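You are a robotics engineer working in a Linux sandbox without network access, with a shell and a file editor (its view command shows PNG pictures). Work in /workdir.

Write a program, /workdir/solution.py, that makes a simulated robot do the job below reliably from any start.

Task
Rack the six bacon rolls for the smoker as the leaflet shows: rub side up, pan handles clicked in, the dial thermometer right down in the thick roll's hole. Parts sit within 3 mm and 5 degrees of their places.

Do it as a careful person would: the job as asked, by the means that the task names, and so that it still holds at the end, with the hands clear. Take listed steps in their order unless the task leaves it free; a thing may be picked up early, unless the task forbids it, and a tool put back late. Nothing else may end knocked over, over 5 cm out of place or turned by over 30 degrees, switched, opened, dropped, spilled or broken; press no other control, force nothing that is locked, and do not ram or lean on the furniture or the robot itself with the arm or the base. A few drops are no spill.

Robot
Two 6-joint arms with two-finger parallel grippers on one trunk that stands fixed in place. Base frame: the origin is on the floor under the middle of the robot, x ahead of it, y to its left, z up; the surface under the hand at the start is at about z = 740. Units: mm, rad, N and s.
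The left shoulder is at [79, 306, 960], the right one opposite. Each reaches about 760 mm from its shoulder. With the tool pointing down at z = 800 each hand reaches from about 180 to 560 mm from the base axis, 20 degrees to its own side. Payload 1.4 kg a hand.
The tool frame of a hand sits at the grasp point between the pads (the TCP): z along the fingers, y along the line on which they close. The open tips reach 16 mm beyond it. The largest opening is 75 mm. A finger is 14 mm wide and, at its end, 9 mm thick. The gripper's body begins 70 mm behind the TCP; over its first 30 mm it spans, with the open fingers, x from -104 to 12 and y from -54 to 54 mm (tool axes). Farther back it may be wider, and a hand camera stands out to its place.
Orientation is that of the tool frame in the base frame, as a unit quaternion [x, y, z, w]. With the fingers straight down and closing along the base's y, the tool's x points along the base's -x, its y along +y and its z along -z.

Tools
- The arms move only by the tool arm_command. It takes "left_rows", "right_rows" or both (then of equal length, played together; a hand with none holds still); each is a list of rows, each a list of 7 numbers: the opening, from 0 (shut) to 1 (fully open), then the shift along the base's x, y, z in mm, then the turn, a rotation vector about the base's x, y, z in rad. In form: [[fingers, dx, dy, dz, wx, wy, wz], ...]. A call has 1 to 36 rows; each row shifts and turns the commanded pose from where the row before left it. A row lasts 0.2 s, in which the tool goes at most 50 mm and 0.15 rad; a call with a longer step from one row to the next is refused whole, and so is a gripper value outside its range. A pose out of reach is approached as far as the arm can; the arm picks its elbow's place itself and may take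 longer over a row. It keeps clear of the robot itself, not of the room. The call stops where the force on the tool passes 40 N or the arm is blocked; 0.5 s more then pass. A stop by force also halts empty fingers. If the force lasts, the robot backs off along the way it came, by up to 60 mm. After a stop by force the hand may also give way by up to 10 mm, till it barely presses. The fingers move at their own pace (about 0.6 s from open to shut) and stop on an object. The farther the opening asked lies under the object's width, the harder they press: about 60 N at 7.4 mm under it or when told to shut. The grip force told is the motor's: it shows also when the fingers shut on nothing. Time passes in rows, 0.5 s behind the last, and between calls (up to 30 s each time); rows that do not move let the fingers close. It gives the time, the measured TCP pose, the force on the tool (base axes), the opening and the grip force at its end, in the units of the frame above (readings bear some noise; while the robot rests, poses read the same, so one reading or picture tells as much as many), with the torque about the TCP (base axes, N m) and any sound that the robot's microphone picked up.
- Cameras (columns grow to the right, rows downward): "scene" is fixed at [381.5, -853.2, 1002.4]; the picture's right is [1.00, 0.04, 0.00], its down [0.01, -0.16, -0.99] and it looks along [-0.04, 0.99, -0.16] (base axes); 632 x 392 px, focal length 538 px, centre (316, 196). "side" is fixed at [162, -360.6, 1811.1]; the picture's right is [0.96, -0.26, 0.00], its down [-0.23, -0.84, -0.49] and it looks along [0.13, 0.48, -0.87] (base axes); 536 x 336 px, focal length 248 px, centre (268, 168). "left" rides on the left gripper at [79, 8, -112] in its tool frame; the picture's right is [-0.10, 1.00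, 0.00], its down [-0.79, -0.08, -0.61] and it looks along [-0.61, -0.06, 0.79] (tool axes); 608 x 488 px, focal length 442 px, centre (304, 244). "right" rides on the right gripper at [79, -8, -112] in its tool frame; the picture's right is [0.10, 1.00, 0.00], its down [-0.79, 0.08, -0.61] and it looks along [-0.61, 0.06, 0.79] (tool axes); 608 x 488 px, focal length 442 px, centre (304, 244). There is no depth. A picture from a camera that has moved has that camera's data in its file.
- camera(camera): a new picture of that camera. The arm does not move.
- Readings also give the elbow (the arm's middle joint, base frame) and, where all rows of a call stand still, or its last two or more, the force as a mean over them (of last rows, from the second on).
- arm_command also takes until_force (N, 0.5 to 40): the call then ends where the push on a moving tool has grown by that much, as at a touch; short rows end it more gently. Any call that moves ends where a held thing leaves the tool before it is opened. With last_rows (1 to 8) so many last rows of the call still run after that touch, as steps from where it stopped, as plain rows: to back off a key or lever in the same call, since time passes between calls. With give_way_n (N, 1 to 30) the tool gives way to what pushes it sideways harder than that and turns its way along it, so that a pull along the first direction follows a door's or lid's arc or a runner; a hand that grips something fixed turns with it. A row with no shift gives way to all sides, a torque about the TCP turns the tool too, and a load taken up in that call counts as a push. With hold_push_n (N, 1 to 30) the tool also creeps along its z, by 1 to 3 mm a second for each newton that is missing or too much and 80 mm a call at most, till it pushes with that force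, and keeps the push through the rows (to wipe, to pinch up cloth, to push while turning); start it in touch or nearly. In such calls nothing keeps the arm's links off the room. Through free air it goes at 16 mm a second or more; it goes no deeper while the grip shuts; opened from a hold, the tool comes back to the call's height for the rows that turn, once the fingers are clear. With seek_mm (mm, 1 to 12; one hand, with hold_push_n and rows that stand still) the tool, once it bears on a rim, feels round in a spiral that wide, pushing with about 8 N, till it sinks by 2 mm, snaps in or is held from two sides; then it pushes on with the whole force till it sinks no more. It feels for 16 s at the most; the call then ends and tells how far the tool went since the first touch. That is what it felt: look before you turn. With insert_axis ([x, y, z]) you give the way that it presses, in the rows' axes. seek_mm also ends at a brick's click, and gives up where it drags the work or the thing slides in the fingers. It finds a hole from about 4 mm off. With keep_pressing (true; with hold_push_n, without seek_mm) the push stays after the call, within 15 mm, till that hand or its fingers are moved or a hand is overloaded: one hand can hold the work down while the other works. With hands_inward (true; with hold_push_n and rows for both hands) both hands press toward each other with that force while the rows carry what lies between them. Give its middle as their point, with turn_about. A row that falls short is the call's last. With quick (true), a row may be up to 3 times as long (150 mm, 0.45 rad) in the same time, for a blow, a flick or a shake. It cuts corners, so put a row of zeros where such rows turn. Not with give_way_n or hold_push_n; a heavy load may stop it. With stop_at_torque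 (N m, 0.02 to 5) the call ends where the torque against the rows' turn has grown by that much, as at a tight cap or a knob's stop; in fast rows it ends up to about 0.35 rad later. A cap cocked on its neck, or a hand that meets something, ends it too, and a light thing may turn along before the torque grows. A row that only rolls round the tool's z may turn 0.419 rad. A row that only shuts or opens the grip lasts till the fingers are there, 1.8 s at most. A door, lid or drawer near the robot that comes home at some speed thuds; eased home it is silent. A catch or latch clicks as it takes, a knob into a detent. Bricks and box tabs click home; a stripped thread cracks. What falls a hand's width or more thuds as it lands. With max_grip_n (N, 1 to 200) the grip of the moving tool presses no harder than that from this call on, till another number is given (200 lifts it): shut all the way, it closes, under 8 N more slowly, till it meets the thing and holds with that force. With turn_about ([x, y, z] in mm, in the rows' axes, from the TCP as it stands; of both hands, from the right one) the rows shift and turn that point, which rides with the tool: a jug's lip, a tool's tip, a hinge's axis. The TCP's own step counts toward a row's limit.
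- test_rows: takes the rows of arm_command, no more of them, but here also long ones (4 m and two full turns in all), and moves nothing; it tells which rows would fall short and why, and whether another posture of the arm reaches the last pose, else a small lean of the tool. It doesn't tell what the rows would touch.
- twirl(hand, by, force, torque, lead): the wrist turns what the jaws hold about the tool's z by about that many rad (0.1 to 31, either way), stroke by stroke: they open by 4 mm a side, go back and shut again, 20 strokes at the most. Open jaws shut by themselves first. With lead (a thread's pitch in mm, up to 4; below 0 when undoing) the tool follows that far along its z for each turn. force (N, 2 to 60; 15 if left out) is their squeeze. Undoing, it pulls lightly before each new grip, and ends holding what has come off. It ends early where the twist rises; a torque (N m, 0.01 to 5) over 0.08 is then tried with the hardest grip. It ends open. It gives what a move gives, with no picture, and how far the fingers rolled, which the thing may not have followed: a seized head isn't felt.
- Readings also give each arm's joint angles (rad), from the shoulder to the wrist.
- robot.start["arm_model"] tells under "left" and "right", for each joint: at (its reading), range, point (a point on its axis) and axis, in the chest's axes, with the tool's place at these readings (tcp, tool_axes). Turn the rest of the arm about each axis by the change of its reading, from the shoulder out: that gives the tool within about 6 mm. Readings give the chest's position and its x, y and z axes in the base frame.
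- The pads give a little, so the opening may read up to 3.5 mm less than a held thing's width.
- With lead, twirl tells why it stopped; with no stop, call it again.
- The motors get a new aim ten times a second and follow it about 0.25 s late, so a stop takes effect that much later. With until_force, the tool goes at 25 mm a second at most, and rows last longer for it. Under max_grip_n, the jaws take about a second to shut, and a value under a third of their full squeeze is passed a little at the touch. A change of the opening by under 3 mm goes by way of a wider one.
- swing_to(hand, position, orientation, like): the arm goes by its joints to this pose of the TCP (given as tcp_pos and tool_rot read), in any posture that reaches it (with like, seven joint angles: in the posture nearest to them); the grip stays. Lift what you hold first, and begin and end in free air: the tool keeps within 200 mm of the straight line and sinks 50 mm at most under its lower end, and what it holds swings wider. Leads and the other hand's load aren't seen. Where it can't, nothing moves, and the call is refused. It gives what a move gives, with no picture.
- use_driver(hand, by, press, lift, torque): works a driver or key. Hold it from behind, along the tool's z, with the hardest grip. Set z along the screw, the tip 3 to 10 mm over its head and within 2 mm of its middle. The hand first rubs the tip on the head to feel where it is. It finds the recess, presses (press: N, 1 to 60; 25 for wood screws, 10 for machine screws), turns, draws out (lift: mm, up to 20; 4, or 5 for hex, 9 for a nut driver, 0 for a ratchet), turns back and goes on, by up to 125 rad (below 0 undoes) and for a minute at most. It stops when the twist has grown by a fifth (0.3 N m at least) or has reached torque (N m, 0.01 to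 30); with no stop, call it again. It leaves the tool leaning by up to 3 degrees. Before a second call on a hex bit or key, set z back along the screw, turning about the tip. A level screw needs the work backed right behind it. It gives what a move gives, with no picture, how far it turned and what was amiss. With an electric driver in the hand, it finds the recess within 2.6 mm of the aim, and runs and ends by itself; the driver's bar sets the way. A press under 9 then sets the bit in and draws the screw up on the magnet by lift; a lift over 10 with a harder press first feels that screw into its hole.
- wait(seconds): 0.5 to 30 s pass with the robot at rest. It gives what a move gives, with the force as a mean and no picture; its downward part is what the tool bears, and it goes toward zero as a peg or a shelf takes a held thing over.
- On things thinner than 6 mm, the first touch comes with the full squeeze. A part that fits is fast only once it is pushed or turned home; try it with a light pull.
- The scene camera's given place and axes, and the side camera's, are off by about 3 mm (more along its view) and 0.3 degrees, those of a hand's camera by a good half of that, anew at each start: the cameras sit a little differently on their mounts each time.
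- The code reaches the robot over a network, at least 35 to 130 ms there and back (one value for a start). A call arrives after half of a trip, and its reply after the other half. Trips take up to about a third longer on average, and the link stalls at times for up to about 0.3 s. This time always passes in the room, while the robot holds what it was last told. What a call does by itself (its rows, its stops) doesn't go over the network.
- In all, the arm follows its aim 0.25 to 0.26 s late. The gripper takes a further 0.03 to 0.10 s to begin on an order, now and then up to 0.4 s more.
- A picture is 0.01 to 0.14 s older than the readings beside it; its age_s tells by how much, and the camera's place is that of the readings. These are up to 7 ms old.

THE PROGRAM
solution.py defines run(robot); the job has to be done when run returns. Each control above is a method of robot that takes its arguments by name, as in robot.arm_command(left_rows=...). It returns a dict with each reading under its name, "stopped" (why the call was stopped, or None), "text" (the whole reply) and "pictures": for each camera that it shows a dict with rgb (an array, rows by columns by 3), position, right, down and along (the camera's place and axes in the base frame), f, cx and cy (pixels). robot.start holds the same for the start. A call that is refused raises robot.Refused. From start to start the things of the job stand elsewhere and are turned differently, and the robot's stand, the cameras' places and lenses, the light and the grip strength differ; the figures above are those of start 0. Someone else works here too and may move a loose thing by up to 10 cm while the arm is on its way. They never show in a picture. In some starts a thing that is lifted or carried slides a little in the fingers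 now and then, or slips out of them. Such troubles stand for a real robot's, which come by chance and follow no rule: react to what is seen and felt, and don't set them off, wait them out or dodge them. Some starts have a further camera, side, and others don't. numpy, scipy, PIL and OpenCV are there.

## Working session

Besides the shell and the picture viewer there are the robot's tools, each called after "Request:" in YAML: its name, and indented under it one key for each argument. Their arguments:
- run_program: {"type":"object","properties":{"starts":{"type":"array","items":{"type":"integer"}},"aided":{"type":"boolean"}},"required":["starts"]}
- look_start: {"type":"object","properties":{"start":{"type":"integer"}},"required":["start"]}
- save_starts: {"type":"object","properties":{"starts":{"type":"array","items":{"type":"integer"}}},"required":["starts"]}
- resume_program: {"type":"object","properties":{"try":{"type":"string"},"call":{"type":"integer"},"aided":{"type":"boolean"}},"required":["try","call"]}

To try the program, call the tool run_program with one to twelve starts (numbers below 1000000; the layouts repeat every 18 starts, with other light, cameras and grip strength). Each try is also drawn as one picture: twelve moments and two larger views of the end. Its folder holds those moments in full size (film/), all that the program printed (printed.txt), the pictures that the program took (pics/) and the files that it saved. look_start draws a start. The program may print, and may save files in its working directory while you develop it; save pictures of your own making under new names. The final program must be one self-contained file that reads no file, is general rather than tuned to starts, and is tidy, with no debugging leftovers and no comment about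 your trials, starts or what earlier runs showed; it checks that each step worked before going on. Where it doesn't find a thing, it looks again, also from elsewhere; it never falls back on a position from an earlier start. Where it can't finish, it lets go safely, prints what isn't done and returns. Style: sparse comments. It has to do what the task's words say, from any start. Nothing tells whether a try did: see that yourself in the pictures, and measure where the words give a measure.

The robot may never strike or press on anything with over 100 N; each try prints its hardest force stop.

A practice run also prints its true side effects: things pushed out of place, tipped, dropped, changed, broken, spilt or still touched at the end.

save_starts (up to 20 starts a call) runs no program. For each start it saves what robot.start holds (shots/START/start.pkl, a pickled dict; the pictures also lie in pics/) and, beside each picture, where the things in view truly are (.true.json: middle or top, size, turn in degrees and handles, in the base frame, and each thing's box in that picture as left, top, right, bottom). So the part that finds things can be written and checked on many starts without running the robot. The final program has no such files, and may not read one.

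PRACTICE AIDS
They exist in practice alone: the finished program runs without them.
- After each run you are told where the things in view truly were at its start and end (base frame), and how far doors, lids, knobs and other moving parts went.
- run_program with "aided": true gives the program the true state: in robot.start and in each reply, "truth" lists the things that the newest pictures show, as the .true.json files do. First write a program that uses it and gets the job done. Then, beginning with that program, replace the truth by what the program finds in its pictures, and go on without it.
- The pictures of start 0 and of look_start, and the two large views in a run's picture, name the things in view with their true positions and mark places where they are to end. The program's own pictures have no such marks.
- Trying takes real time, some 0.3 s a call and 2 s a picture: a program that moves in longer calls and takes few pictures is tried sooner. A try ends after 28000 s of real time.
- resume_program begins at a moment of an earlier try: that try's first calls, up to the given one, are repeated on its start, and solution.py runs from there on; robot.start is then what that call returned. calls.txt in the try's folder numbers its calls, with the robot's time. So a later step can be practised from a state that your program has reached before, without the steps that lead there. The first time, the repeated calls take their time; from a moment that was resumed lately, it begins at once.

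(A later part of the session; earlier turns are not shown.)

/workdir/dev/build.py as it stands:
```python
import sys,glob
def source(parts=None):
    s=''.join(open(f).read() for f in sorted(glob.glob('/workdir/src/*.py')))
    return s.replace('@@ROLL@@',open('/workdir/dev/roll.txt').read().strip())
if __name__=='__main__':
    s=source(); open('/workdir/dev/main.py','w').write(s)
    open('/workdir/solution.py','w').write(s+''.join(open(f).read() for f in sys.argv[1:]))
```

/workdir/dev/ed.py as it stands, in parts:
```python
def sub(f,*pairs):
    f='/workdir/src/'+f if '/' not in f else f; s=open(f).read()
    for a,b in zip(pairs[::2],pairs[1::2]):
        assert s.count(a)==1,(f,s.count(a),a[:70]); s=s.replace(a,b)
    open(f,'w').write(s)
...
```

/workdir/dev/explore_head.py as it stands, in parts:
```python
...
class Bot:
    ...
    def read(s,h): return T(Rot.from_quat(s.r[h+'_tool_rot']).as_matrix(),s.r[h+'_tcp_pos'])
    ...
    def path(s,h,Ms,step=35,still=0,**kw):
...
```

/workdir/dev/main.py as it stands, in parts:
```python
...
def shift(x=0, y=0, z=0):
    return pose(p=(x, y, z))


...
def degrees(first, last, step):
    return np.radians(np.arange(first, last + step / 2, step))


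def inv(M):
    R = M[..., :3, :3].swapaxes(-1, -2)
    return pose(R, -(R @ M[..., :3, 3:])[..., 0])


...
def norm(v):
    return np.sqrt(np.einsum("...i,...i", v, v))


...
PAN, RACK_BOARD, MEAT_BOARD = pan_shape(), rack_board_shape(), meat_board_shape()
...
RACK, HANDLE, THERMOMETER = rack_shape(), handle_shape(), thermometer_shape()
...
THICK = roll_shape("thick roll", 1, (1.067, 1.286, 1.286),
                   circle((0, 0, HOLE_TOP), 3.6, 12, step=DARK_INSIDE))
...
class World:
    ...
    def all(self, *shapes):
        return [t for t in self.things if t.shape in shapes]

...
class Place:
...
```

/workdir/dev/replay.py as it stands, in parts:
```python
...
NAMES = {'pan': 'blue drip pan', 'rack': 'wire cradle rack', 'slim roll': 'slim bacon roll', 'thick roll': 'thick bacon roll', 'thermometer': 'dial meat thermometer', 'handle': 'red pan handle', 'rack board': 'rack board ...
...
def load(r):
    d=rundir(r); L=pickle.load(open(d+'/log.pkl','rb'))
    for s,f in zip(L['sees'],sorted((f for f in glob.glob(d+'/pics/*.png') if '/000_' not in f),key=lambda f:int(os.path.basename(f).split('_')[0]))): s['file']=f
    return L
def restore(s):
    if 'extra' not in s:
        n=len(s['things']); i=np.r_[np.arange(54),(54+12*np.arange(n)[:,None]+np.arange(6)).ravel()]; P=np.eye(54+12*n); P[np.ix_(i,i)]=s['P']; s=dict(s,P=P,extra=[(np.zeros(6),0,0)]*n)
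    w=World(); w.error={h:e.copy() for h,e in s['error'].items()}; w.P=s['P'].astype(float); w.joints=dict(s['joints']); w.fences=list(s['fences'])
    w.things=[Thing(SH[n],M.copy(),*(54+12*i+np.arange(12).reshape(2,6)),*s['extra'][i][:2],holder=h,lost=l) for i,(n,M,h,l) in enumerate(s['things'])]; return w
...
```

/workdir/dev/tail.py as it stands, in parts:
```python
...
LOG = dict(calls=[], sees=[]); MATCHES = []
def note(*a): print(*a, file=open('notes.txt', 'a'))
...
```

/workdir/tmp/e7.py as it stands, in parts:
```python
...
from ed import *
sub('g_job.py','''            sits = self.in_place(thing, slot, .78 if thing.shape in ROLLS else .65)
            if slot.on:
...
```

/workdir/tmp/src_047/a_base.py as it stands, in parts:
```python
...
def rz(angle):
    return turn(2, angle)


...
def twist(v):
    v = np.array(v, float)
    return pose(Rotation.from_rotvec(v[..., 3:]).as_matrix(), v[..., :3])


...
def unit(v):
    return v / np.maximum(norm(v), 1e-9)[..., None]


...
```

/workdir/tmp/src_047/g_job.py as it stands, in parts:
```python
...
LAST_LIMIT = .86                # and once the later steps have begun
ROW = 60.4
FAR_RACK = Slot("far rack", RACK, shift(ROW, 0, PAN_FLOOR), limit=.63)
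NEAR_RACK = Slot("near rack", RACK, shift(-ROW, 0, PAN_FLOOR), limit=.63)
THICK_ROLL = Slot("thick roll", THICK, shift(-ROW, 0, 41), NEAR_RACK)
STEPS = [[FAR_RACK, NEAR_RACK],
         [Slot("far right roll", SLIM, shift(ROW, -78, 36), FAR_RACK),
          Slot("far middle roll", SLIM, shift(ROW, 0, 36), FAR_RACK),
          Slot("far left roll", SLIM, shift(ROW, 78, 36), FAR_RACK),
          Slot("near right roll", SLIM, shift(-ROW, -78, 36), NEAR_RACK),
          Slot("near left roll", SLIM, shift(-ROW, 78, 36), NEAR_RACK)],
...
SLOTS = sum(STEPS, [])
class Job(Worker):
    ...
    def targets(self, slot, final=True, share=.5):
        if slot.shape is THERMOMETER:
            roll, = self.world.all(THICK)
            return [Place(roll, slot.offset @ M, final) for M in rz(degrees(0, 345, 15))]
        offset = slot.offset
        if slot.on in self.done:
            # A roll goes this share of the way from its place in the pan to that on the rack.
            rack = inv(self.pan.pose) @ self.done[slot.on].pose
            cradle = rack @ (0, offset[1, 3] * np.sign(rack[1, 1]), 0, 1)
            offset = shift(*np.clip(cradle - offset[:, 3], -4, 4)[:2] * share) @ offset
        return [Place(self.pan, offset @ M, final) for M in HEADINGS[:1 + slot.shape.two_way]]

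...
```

```bash
cd /workdir && cat > tmp/t91.py <<'E'
import sys,re; sys.path.insert(0,'dev')
from replay import *
A=[]
for d in sorted(sum([glob.glob(f'runs/{r}_*') for r in sys.argv[1:]],[])):
    L=pickle.load(open(d+'/log.pkl','rb')); last={}
    for s in L['sees']:
        for t in s['truth'] or []: last[t['name']]=t
    th,tk,pan=(last[NAMES[k]] for k in ('thermometer','thick roll','pan'))
    tgt=np.array(pan['centre'][:2])+(-60.5,0); w=restore(L['sees'][-1]['post']); T,K,P=(w.all(x)[0].pose for x in (THERMOMETER,THICK,PAN))
    e=(inv(P)@T@shift(z=-40.5))[:2,3]+(60.5,0); k=(inv(P)@K)[:2,3]+(60.5,0)
    z=re.findall(r'PUT ther.*final=True.*z=(\[.*?\])',open(d+'/notes.txt').read())[-1]
    a=np.array(th['centre'][:2])-tgt; b=np.array(tk['centre'][:2])-tgt; A.append(np.r_[a,b,e,k])
    print(d[-3:],'ther',a,'thick',b,'tilt',th['tilt'],'est',e.round(1),k.round(1),'lean',np.degrees((inv(P)@T)[:2,2]).round(1),z)
A=np.array(A); print(A.mean(0),A.std(0))
E
python tmp/t91.py 043 046 047
```

```text
400 ther [0.5 0. ] thick [-0.5 -1. ] tilt 3 est [1.3 0.7] [-0.1 -0.2] lean [1.2 1.8] [0.31, 0.17, -0.94]
401 ther [-1.5  1. ] thick [-0.5  0. ] tilt 4 est [-1.8  1.1] [-0.3 -0.3] lean [-2.8  1.2] [0.34, 0.07, -0.94]
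402 ther [0.5 0. ] thick [1.5 0. ] tilt 3 est [ 0.2 -0.9] [1.7 0.6] lean [-2.1  0.7] [-0.19, -0.28, -0.94]
403 ther [-2.5 -2. ] thick [-1.5  0. ] tilt 4 est [-3.  -2.6] [-0.2 -0.4] lean [-0.6 -1. ] [-0.24, -0.24, -0.94]
404 ther [-0.5  0. ] thick [0.5 0. ] tilt 3 est [-1.1  0.1] [ 0.4 -0.1] lean [-2.4  0.5] [0.43, 0.24, -0.87]
405 ther [0.5 0. ] thick [-0.5 -1. ] tilt 3 est [1.7 0. ] [-0.6 -1.4] lean [0.8 0.5] [0.44, 0.24, -0.87]
406 ther [-1.5  2. ] thick [-0.5  2. ] tilt 3 est [-1.7  1.6] [0.4 1.9] lean [-2.1  1.2] [-0.17, -0.29, -0.94]
407 ther [ 0.5 -2. ] thick [ 1.5 -1. ] tilt 5 est [-0.6 -3.5] [ 1.4 -1. ] lean [-2.3 -1.7] [-0.16, -0.61, -0.78]
408 ther [-0.5  0. ] thick [ 0.5 -1. ] tilt 2 est [-0.2 -0.1] [ 0.6 -0.8] lean [-1.7  0.8] [0.31, 0.17, -0.93]
409 ther [-0.5  1. ] thick [0.5 0. ] tilt 3 est [-0.3  0.4] [ 0.7 -0.4] lean [-2.8  0.4] [0.48, 0.11, -0.87]
410 ther [ 0.5 -2. ] thick [-0.5 -1. ] tilt 4 est [ 1.5 -3. ] [ 0.1 -1. ] lean [ 1.2 -1.9] [0.25, -0.44, -0.86]
411 ther [2.5 1. ] thick [ 1.5 -1. ] tilt 3 est [1.2 0.2] [ 0.7 -0.8] lean [-0.   3.8] [-0.21, -0.85, -0.49]
420 ther [-1.5  0. ] thick [-0.5 -1. ] tilt 4 est [-1.8  1. ] [ 0.4 -0.8] lean [-2.1  1.4] [0.24, 0.22, -0.94]
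421 ther [-0.5 -1. ] thick [ 0.5 -1. ] tilt 2 est [-1.3 -0.9] [ 1.1 -1.3] lean [-0.8  0.5] [-0.19, -0.3, -0.94]
422 ther [-0.5 -2. ] thick [ 0.5 -1. ] tilt 2 est [-0.6 -1.9] [ 0.9 -1.4] lean [-2.3 -0.2] [0.44, 0.23, -0.87]
423 ther [-1.5  0. ] thick [-0.5 -1. ] tilt 4 est [-1.6 -0.2] [-0.4 -1.3] lean [-2.9  1.3] [0.44, 0.23, -0.87]
424 ther [1.5 0. ] thick [0.5 1. ] tilt 3 est [ 2.5 -0.4] [0.8 1.7] lean [ 0.7 -1.9] [0.32, -0.09, -0.94]
425 ther [-1.5 -1. ] thick [-0.5  0. ] tilt 4 est [-2.  -1.5] [0. 1.] lean [-2.1 -0.9] [-0.15, -0.62, -0.77]
426 ther [0.5 1. ] thick [1.5 0. ] tilt 1 est [-0.2  0.6] [0.7 0.3] lean [-1.   0.4] [-0.17, -0.31, -0.94]
427 ther [-0.5  1. ] thick [-0.5  0. ] tilt 3 est [-0.6  1.2] [0.2 0.3] lean [-1.2  2.9] [-0.26, -0.43, -0.87]
428 ther [-0.5  0. ] thick [-1.5  0. ] tilt 2 est [0.7 0.5] [-0.7 -0.1] lean [2.1 0.5] [0.44, 0.25, -0.86]
429 ther [-1.5  0. ] thick [-0.5 -1. ] tilt 3 est [-1.5  0.3] [-1.2 -1. ] lean [-0.1  3. ] [-0.24, -0.84, -0.48]
430 ther [-0.5 -2. ] thick [ 0.5 -1. ] tilt 3 est [-1.4 -2.6] [ 0. -1.] lean [-1.6 -1.8] [-0.17, -0.62, -0.76]
431 ther [-0.5  1. ] thick [0.5 0. ] tilt 3 est [0.2 0.4] [1.3 0.5] lean [-2.1  0.2] [-0.17, -0.29, -0.94]
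432 ther [-1.5  1. ] thick [-0.5  0. ] tilt 3 est [-1.1  0.9] [-0.1 -0.5] lean [-0.9  2.2] [0.24, 0.24, -0.94]
433 ther [-1.5  1. ] thick [-0.5  0. ] tilt 3 est [-1.2  0.9] [ 0.7 -0.2] lean [-2.5  0.9] [0.24, 0.22, -0.94]
434 ther [-1.5  2. ] thick [0.5 1. ] tilt 3 est [-1.6  2.4] [-0.2  1. ] lean [-2.9  0.8] [0.23, 0.23, -0.95]
435 ther [-1.5  0. ] thick [-0.5 -1. ] tilt 3 est [-1.9 -0.3] [ 0.3 -0.6] lean [-2.2  1.2] [-0.09, -0.33, -0.94]
436 ther [-1.5 -1. ] thick [-0.5  0. ] tilt 1 est [-1.4 -2.1] [ 0.2 -0.1] lean [-0.2  0.6] [-0.09, -0.32, -0.94]
437 ther [-1.5  0. ] thick [-0.5 -1. ] tilt 2 est [-1.9  0.6] [-0.8 -0.7] lean [-0.2  1.4] [0.35, 0.07, -0.94]
438 ther [-1.5 -2. ] thick [-0.5 -1. ] tilt 4 est [-1.5 -3. ] [ 0.1 -1. ] lean [-2.1 -1.8] [0.25, 0.23, -0.94]
439 ther [0.5 0. ] thick [ 0.5 -1. ] tilt 0 est [1.1 0.2] [ 0.5 -0.6] lean [-0.3  0.5] [0.34, 0.07, -0.94]
443 ther [-1.5  0. ] thick [-0.5  1. ] tilt 3 est [-1.6 -1.2] [-0.5  1.4] lean [-0.1 -1.5] [-0.15, -0.62, -0.77]
444 ther [-1.5  2. ] thick [-0.5  0. ] tilt 2 est [-1.3  1.8] [-0.5  0.4] lean [-0.9  1.5] [0.32, 0.17, -0.93]
447 ther [-1.5  2. ] thick [-0.5  1. ] tilt 3 est [-1.3  3.3] [-0.8  1. ] lean [-0.5  1.9] [-0.22, -0.85, -0.49]
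448 ther [-1.5 -1. ] thick [-0.5  1. ] tilt 4 est [-2.1 -1.4] [-0.9  0.2] lean [-2.6 -1.6] [-0.17, -0.62, -0.77]
[-0.69  0.   -0.06 -0.25 -0.74 -0.2   0.17 -0.19] [1.05 1.2  0.76 0.79 1.27 1.56 0.68 0.87]
```

```bash
cd /workdir && sed -n 55,112p src/a_base.py | grep -A3 -E "^def (twist|unit|pose|shift)"; python - <<'E'
import sys; sys.path.insert(0,'dev')
from ed import *
sub('g_job.py','''            roll, = self.world.all(THICK)
            return [Place(roll, slot.offset @ M, final) for M in rz(degrees(0, 345, 15))]
''','''            # It stands loosely in the hole, so it is set in leaning towards its place in the pan.
            roll, = self.world.all(THICK)
            x, y, _ = (inv(roll.pose) @ self.pan.pose @ THICK_ROLL.offset)[:3, 3]
            lean = twist(np.r_[0, 0, 0, LEAN * unit(np.array([-y, x, 0]))])
            return [Place(roll, lean @ slot.offset @ M, final) for M in rz(degrees(0, 345, 15))]
''','''ROW = 60.4
''','''LEAN = .045
ROW = 60.4
''')
E
cat > tmp/lean.py <<'E'

_finish = Job.finish
del STEPS[-1]; del SLOTS[-2:]; STEPS[1][:] = []; del STEPS[1]; del SLOTS[2:7]; del STEPS[0][0]; del SLOTS[0]
def finish(self):
    global LEAN
    w = self.world; rng = np.random.default_rng(int(self.robot.start['pictures']['left']['rgb'].sum()) % 100000); slot = SLOTS[-1]
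    whole = list(STEPS); del STEPS[-1]; _finish(self); STEPS[:] = whole[-1:]
    for k in range(9):
        LEAN = (.045, .06, .03)[k % 3]; roll, = w.all(THICK); t, = w.all(THERMOMETER)
        want = (self.pan.pose @ THICK_ROLL.offset - roll.pose)[:2, 3]
        self.done.pop(slot, None); self.tries.clear(); _finish(self)
        tr = {u['name']: u for s in LOG['sees'][-3:] for u in s['truth']}; a, b = tr[NAMES['thermometer']], tr[NAMES['thick roll']]; nom = np.array(tr[NAMES['pan']]['centre'][:2]) - (60.5, 0)
        note('LEAN', LEAN, *want.round(2), *((t.pose @ shift(z=-40.5) - roll.pose)[:2, 3]).round(2), *(a['centre'][:2] - nom), *(b['centre'][:2] - nom), a['tilt'], a['centre'][2], self.tries[slot])
Job.finish = finish
E
python dev/build.py dev/tail.py tmp/lean.py
```

```text
def twist(v):
    v = np.array(v, float)
    return pose(Rotation.from_rotvec(v[..., 3:]).as_matrix(), v[..., :3])

--
def unit(v):
    return v / np.maximum(norm(v), 1e-9)[..., None]
```

Request:
run_program:
  starts: [450,454,458,461]
  aided: true

```text
start 450: the program ran to its end; ended at 684 s after 357 calls; force stops 0; side effects: none; picture: runs/048_start450/film.png
truly, at the start (base frame, mm): blue drip pan middle [415.0, 92.0, 755.0], turned -90.0 degrees; wire cradle rack middle [322.0, -240.0, 763.0], turned -89.0 degrees; wire cradle rack middle [460.0, -237.0, 763.0], turned -89.0 degrees; slim bacon roll middle [339.0, 527.0, 766.0], turned -10.0 degrees; slim bacon roll middle [328.0, 392.0, 768.0], turned -93.0 degrees; slim bacon roll middle [331.0, 310.0, 768.0], turned -89.0 degrees; slim bacon roll middle [465.0, 310.0, 768.0], turned -92.0 degrees; slim bacon roll middle [467.0, 389.0, 768.0], turned -87.0 degrees; thick bacon roll middle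 [541.0, 547.0, 767.0], turned -78.0 degrees; dial meat thermometer middle [565.0, 302.0, 798.0], turned -90.0 degrees; red pan handle middle [555.0, -160.0, 795.0], turned 1.0 degrees; red pan handle middle [558.0, -310.0, 795.0], turned 1.0 degrees; rack board middle [420.0, -238.0, 758.0], turned -89.0 degrees; white meat board middle [430.0, 392.0, 780.0], turned -90.0 degrees
truly, at the end (base frame, mm): blue drip pan middle [415.0, 92.0, 755.0], turned -90.0 degrees; wire cradle rack middle [322.0, -240.0, 763.0], turned -89.0 degrees; wire cradle rack middle [355.0, 92.0, 757.0], turned -90.0 degrees; slim bacon roll middle [339.0, 527.0, 766.0], turned -10.0 degrees; slim bacon roll middle [328.0, 392.0, 768.0], turned -93.0 degrees; slim bacon roll middle [331.0, 310.0, 768.0], turned -89.0 degrees; slim bacon roll middle [465.0, 310.0, 768.0], turned -92.0 degrees; slim bacon roll middle [467.0, 389.0, 768.0], turned -87.0 degrees; thick bacon roll middle [354.0, 91.0, 781.0], turned -90.0 degrees; dial meat thermometer middle [354.0, 92.0, 810.0], turned -31.0 degrees; red pan handle middle [555.0, -160.0, 795.0], turned 1.0 degrees; red pan handle middle [558.0, -310.0, 795.0], turned 1.0 degrees; white meat board middle [430.0, 392.0, 780.0], turned -90.0 degrees; rack board middle [420.0, -238.0, 758.0], turned -89.0 degrees
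thick roll: the thick roll is gone

start 454: the program ran to its end; ended at 630 s after 316 calls; force stops 0; side effects: none; picture: runs/048_start454/film.png
truly, at the start (base frame, mm): blue drip pan middle [365.0, 42.0, 755.0], turned -90.0 degrees; wire cradle rack middle [279.0, -311.0, 763.0], turned -89.0 degrees; wire cradle rack middle [417.0, -308.0, 763.0], turned -89.0 degrees; slim bacon roll middle [285.0, 416.0, 768.0], turned -70.0 degrees; slim bacon roll middle [276.0, 342.0, 768.0], turned -92.0 degrees; slim bacon roll middle [281.0, 260.0, 768.0], turned -88.0 degrees; slim bacon roll middle [415.0, 262.0, 768.0], turned -91.0 degrees; slim bacon roll middle [415.0, 341.0, 768.0], turned -86.0 degrees; thick bacon roll middle [417.0, 424.0, 773.0], turned -90.0 degrees; dial meat thermometer middle [515.0, 256.0, 798.0], turned -89.0 degrees; red pan handle middle [511.0, -230.0, 795.0], turned 1.0 degrees; red pan handle middle [515.0, -380.0, 795.0], turned 1.0 degrees; rack board middle [377.0, -309.0, 758.0], turned -89.0 degrees; white meat board middle [378.0, 344.0, 780.0], turned -89.0 degrees
truly, at the end (base frame, mm): blue drip pan middle [365.0, 42.0, 755.0], turned -90.0 degrees; wire cradle rack middle [279.0, -311.0, 763.0], turned -89.0 degrees; wire cradle rack middle [305.0, 41.0, 757.0], turned -90.0 degrees; slim bacon roll middle [285.0, 416.0, 768.0], turned -70.0 degrees; slim bacon roll middle [276.0, 342.0, 768.0], turned -92.0 degrees; slim bacon roll middle [281.0, 260.0, 768.0], turned -88.0 degrees; slim bacon roll middle [415.0, 262.0, 768.0], turned -91.0 degrees; slim bacon roll middle [415.0, 341.0, 768.0], turned -86.0 degrees; thick bacon roll middle [304.0, 42.0, 781.0], turned -90.0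 degrees; dial meat thermometer middle [305.0, 43.0, 810.0], turned -30.0 degrees; red pan handle middle [511.0, -230.0, 795.0], turned 1.0 degrees; red pan handle middle [515.0, -380.0, 795.0], turned 1.0 degrees; white meat board middle [378.0, 344.0, 780.0], turned -89.0 degrees; rack board middle [377.0, -309.0, 758.0], turned -89.0 degrees
truly, parts that move: brown takeout box right front ear turns from 90 (shut) to 0 (open) degrees: -0 at the start, -0 to -0 on the way, -0 at the end

start 458: the program ran to its end; ended at 1024 s after 421 calls; force stops 0; side effects: none; picture: runs/048_start458/film.png
truly, at the start (base frame, mm): blue drip pan middle [465.0, -8.0, 755.0], turned -90.0 degrees; wire cradle rack middle [367.0, -349.0, 763.0], turned -88.0 degrees; wire cradle rack middle [504.0, -344.0, 763.0], turned -88.0 degrees; slim bacon roll middle [349.0, 398.0, 768.0], turned -94.0 degrees; slim bacon roll middle [355.0, 301.0, 768.0], turned -93.0 degrees; slim bacon roll middle [358.0, 219.0, 768.0], turned -89.0 degrees; slim bacon roll middle [492.0, 218.0, 768.0], turned -92.0 degrees; slim bacon roll middle [494.0, 297.0, 768.0], turned -87.0 degrees; thick bacon roll middle [538.0, 448.0, 769.0], turned -31.0 degrees; dial meat thermometer middle [592.0, 210.0, 798.0], turned -90.0 degrees; red pan handle middle [598.0, -267.0, 795.0], turned 2.0 degrees; red pan handle middle [603.0, -416.0, 795.0], turned 2.0 degrees; white meat board middle [457.0, 300.0, 780.0], turned -90.0 degrees; rack board middle [464.0, -346.0, 758.0], turned -88.0 degrees
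truly, at the end (base frame, mm): blue drip pan middle [465.0, -8.0, 755.0], turned -90.0 degrees; wire cradle rack middle [367.0, -349.0, 763.0], turned -88.0 degrees; wire cradle rack middle [404.0, -7.0, 757.0], turned -90.0 degrees; slim bacon roll middle [349.0, 398.0, 768.0], turned -94.0 degrees; slim bacon roll middle [355.0, 301.0, 768.0], turned -93.0 degrees; slim bacon roll middle [358.0, 219.0, 768.0], turned -89.0 degrees; slim bacon roll middle [492.0, 218.0, 768.0], turned -92.0 degrees; slim bacon roll middle [494.0, 297.0, 768.0], turned -87.0 degrees; thick bacon roll middle [405.0, -8.0, 781.0], turned -90.0 degrees; dial meat thermometer middle [406.0, -9.0, 810.0], turned 178.0 degrees; red pan handle middle [598.0, -267.0, 795.0], turned 2.0 degrees; red pan handle middle [603.0, -416.0, 795.0], turned 2.0 degrees; rack board middle [464.0, -346.0, 758.0], turned -88.0 degrees; white meat board middle [457.0, 300.0, 780.0], turned -90.0 degrees; smoker lid middle [61.0, 799.0, 872.0], turned to -0.0 degrees (shut 0.0, open 102.0)
truly, parts that move: smoker lid turns from 0 (shut) to 102 (open) degrees: -0 at the start, -0 to -0 on the way, -0 at the end; smoker chimney cap turns from 0 (shut) to 100 (open) degrees: 100 at the start, 100 to 100 on the way, 100 at the end
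thermometer: the thermometer has moved
thermometer: the thermometer has moved
thermometer: the thermometer is gone
thermometer: something has moved

start 461: the program ran to its end; ended at 873 s after 470 calls; force stops 0; side effects: none; picture: runs/048_start461/film.png
truly, at the start (base frame, mm): blue drip pan middle [515.0, 42.0, 755.0], turned -90.0 degrees; wire cradle rack middle [413.0, -287.0, 763.0], turned -89.0 degrees; wire cradle rack middle [550.0, -285.0, 763.0], turned -89.0 degrees; slim bacon roll middle [391.0, 451.0, 768.0], turned -63.0 degrees; slim bacon roll middle [425.0, 338.0, 768.0], turned -91.0 degrees; slim bacon roll middle [431.0, 256.0, 768.0], turned -87.0 degrees; slim bacon roll middle [565.0, 262.0, 768.0], turned -90.0 degrees; slim bacon roll middle [564.0, 341.0, 768.0], turned -85.0 degrees; thick bacon roll middle [582.0, 487.0, 770.0], turned -3.0 degrees; dial meat thermometer middle [665.0, 258.0, 798.0], turned -88.0 degrees; red pan handle middle [645.0, -208.0, 795.0], turned 1.0 degrees; red pan handle middle [648.0, -358.0, 795.0], turned 1.0 degrees; rack board middle [510.0, -285.0, 758.0], turned -89.0 degrees; white meat board middle [527.0, 342.0, 780.0], turned -88.0 degrees
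truly, at the end (base frame, mm): blue drip pan middle [515.0, 42.0, 755.0], turned -90.0 degrees; wire cradle rack middle [413.0, -287.0, 763.0], turned -89.0 degrees; wire cradle rack middle [455.0, 44.0, 757.0], turned -90.0 degrees; slim bacon roll middle [391.0, 451.0, 768.0], turned -63.0 degrees; slim bacon roll middle [425.0, 338.0, 768.0], turned -91.0 degrees; slim bacon roll middle [431.0, 256.0, 768.0], turned -87.0 degrees; slim bacon roll middle [565.0, 262.0, 768.0], turned -90.0 degrees; slim bacon roll middle [564.0, 341.0, 768.0], turned -85.0 degrees; thick bacon roll middle [455.0, 42.0, 781.0], turned -90.0 degrees; dial meat thermometer middle [454.0, 43.0, 810.0], turned -1.0 degrees; red pan handle middle [645.0, -208.0, 795.0], turned 1.0 degrees; red pan handle middle [648.0, -358.0, 795.0], turned 1.0 degrees; white meat board middle [527.0, 342.0, 780.0], turned -88.0 degrees; rack board middle [510.0, -285.0, 758.0], turned -89.0 degrees
truly, parts that move: brown takeout box right inner wall turns from 90 (shut) to 0 (open) degrees: 0 at the start, 0 to 0 on the way, 0 at the end; brown takeout box front wall turns from 90 (shut) to 0 (open) degrees: 0 at the start, 0 to 0 on the way, 0 at the end; brown takeout box left inner wall turns from 90 (shut) to 0 (open) degrees: 0 at the start, 0 to 0 on the way, 0 at the end
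thermometer: the thermometer does not go down
thermometer: the thermometer does not go down
thick roll: it is out of place
```

```bash
cd /workdir && cat > tmp/t92.py <<'E'
import sys,glob,numpy as np
np.set_printoptions(precision=1,suppress=True,linewidth=200)
A=np.array([[float(x) for x in l.split()[1:]] for f in sorted(glob.glob(f'runs/{sys.argv[1]}_*/notes.txt')) for l in open(f) if l.startswith('LEAN')])
u=A[:,1:3]/np.linalg.norm(A[:,1:3],axis=1,keepdims=True)
for v in sorted(set(A[:,0])):
    k=A[:,0]==v; print(v,'along est',(A[k,3:5]*u[k]).sum(1),'\n   true',((A[k,5:7]-A[k,7:9])*u[k]).sum(1),'\n   ther',np.hypot(*A[k,5:7].T),'\n   thick',np.hypot(*A[k,7:9].T),'\n   tilt',A[k,9],A[k,10],A[k,11])
E
python tmp/t92.py 048
```

```text
0.03 along est [ 1.3  1.7  1.7  1.4  2.1  2.2  0.3 -0.  -2.7  1.9  0.8  1.3] 
   true [ 1.   2.1  0.9  1.3  1.3  1.2  0.7  0.6 -0.5  1.4  0.9  1.2] 
   ther [2.1 2.5 0.5 1.1 1.1 1.1 1.1 2.1 1.8 1.1 1.8 1.1] 
   thick [1.1 1.1 1.1 0.5 0.5 0.5 0.5 0.5 0.5 0.5 0.5 0.5] 
   tilt [3. 3. 2. 3. 4. 4. 3. 4. 3. 3. 3. 2.] [810. 810. 810. 810. 810. 810. 810. 810. 810. 810. 810. 810.] [1. 1. 1. 1. 1. 1. 2. 1. 1. 1. 1. 1.]
0.045 along est [1.3 1.6 1.9 1.4 1.4 1.8 1.5 0.6 0.4 1.  1.9 1.7] 
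   true [0.8 2.2 1.2 1.2 1.1 1.  1.3 0.8 0.6 1.1 1.4 1.6] 
   ther [1.1 1.5 0.5 1.1 1.1 0.5 1.1 2.1 2.1 1.8 1.1 1.8] 
   thick [0.5 1.1 1.1 1.5 0.5 0.5 0.5 0.5 0.5 0.5 0.5 0.5] 
   tilt [2. 3. 3. 3. 4. 4. 4. 4. 4. 3. 3. 3.] [810. 810. 810. 810. 810. 810. 810. 810. 810. 810. 810. 810.] [1. 1. 1. 1. 1. 1. 2. 1. 1. 4. 1. 1.]
0.06 along est [1.4 1.6 1.9 1.3 1.5 0.7 1.4 1.3 0.4 2.1 0.6 1.5] 
   true [2.2 2.6 1.4 1.9 1.  0.7 0.9 1.4 1.  1.4 0.4 0.9] 
   ther [2.5 1.8 0.5 0.5 0.5 1.1 0.5 1.1 0.5 1.1 1.8 1.1] 
   thick [0.5 1.1 1.1 1.5 0.5 0.5 0.5 0.5 0.5 0.5 0.5 0.5] 
   tilt [4. 5. 4. 3. 3. 4. 3. 3. 3. 4. 4. 3.] [810. 810. 810. 810. 810. 810. 810. 810. 810. 810. 810. 810.] [1. 1. 1. 1. 1. 1. 3. 1. 1. 1. 1. 1.]
```

```bash
cd /workdir && ls && grep -n "LEAN" -r src && wc -l src/*.py && awk 'length>100' src/*.py
```

```text
dev
pics
runs
shots
solution.py
src
start0
tmp
src/g_job.py:190:LEAN = .045
src/g_job.py:267:            lean = twist(np.r_[0, 0, 0, LEAN * unit(np.array([-y, x, 0]))])
   213 src/a_base.py
   284 src/b_shapes.py
   361 src/c_vision.py
   406 src/d_world.py
   171 src/e_plan.py
   237 src/f_hands.py
   487 src/g_job.py
  2159 total
```

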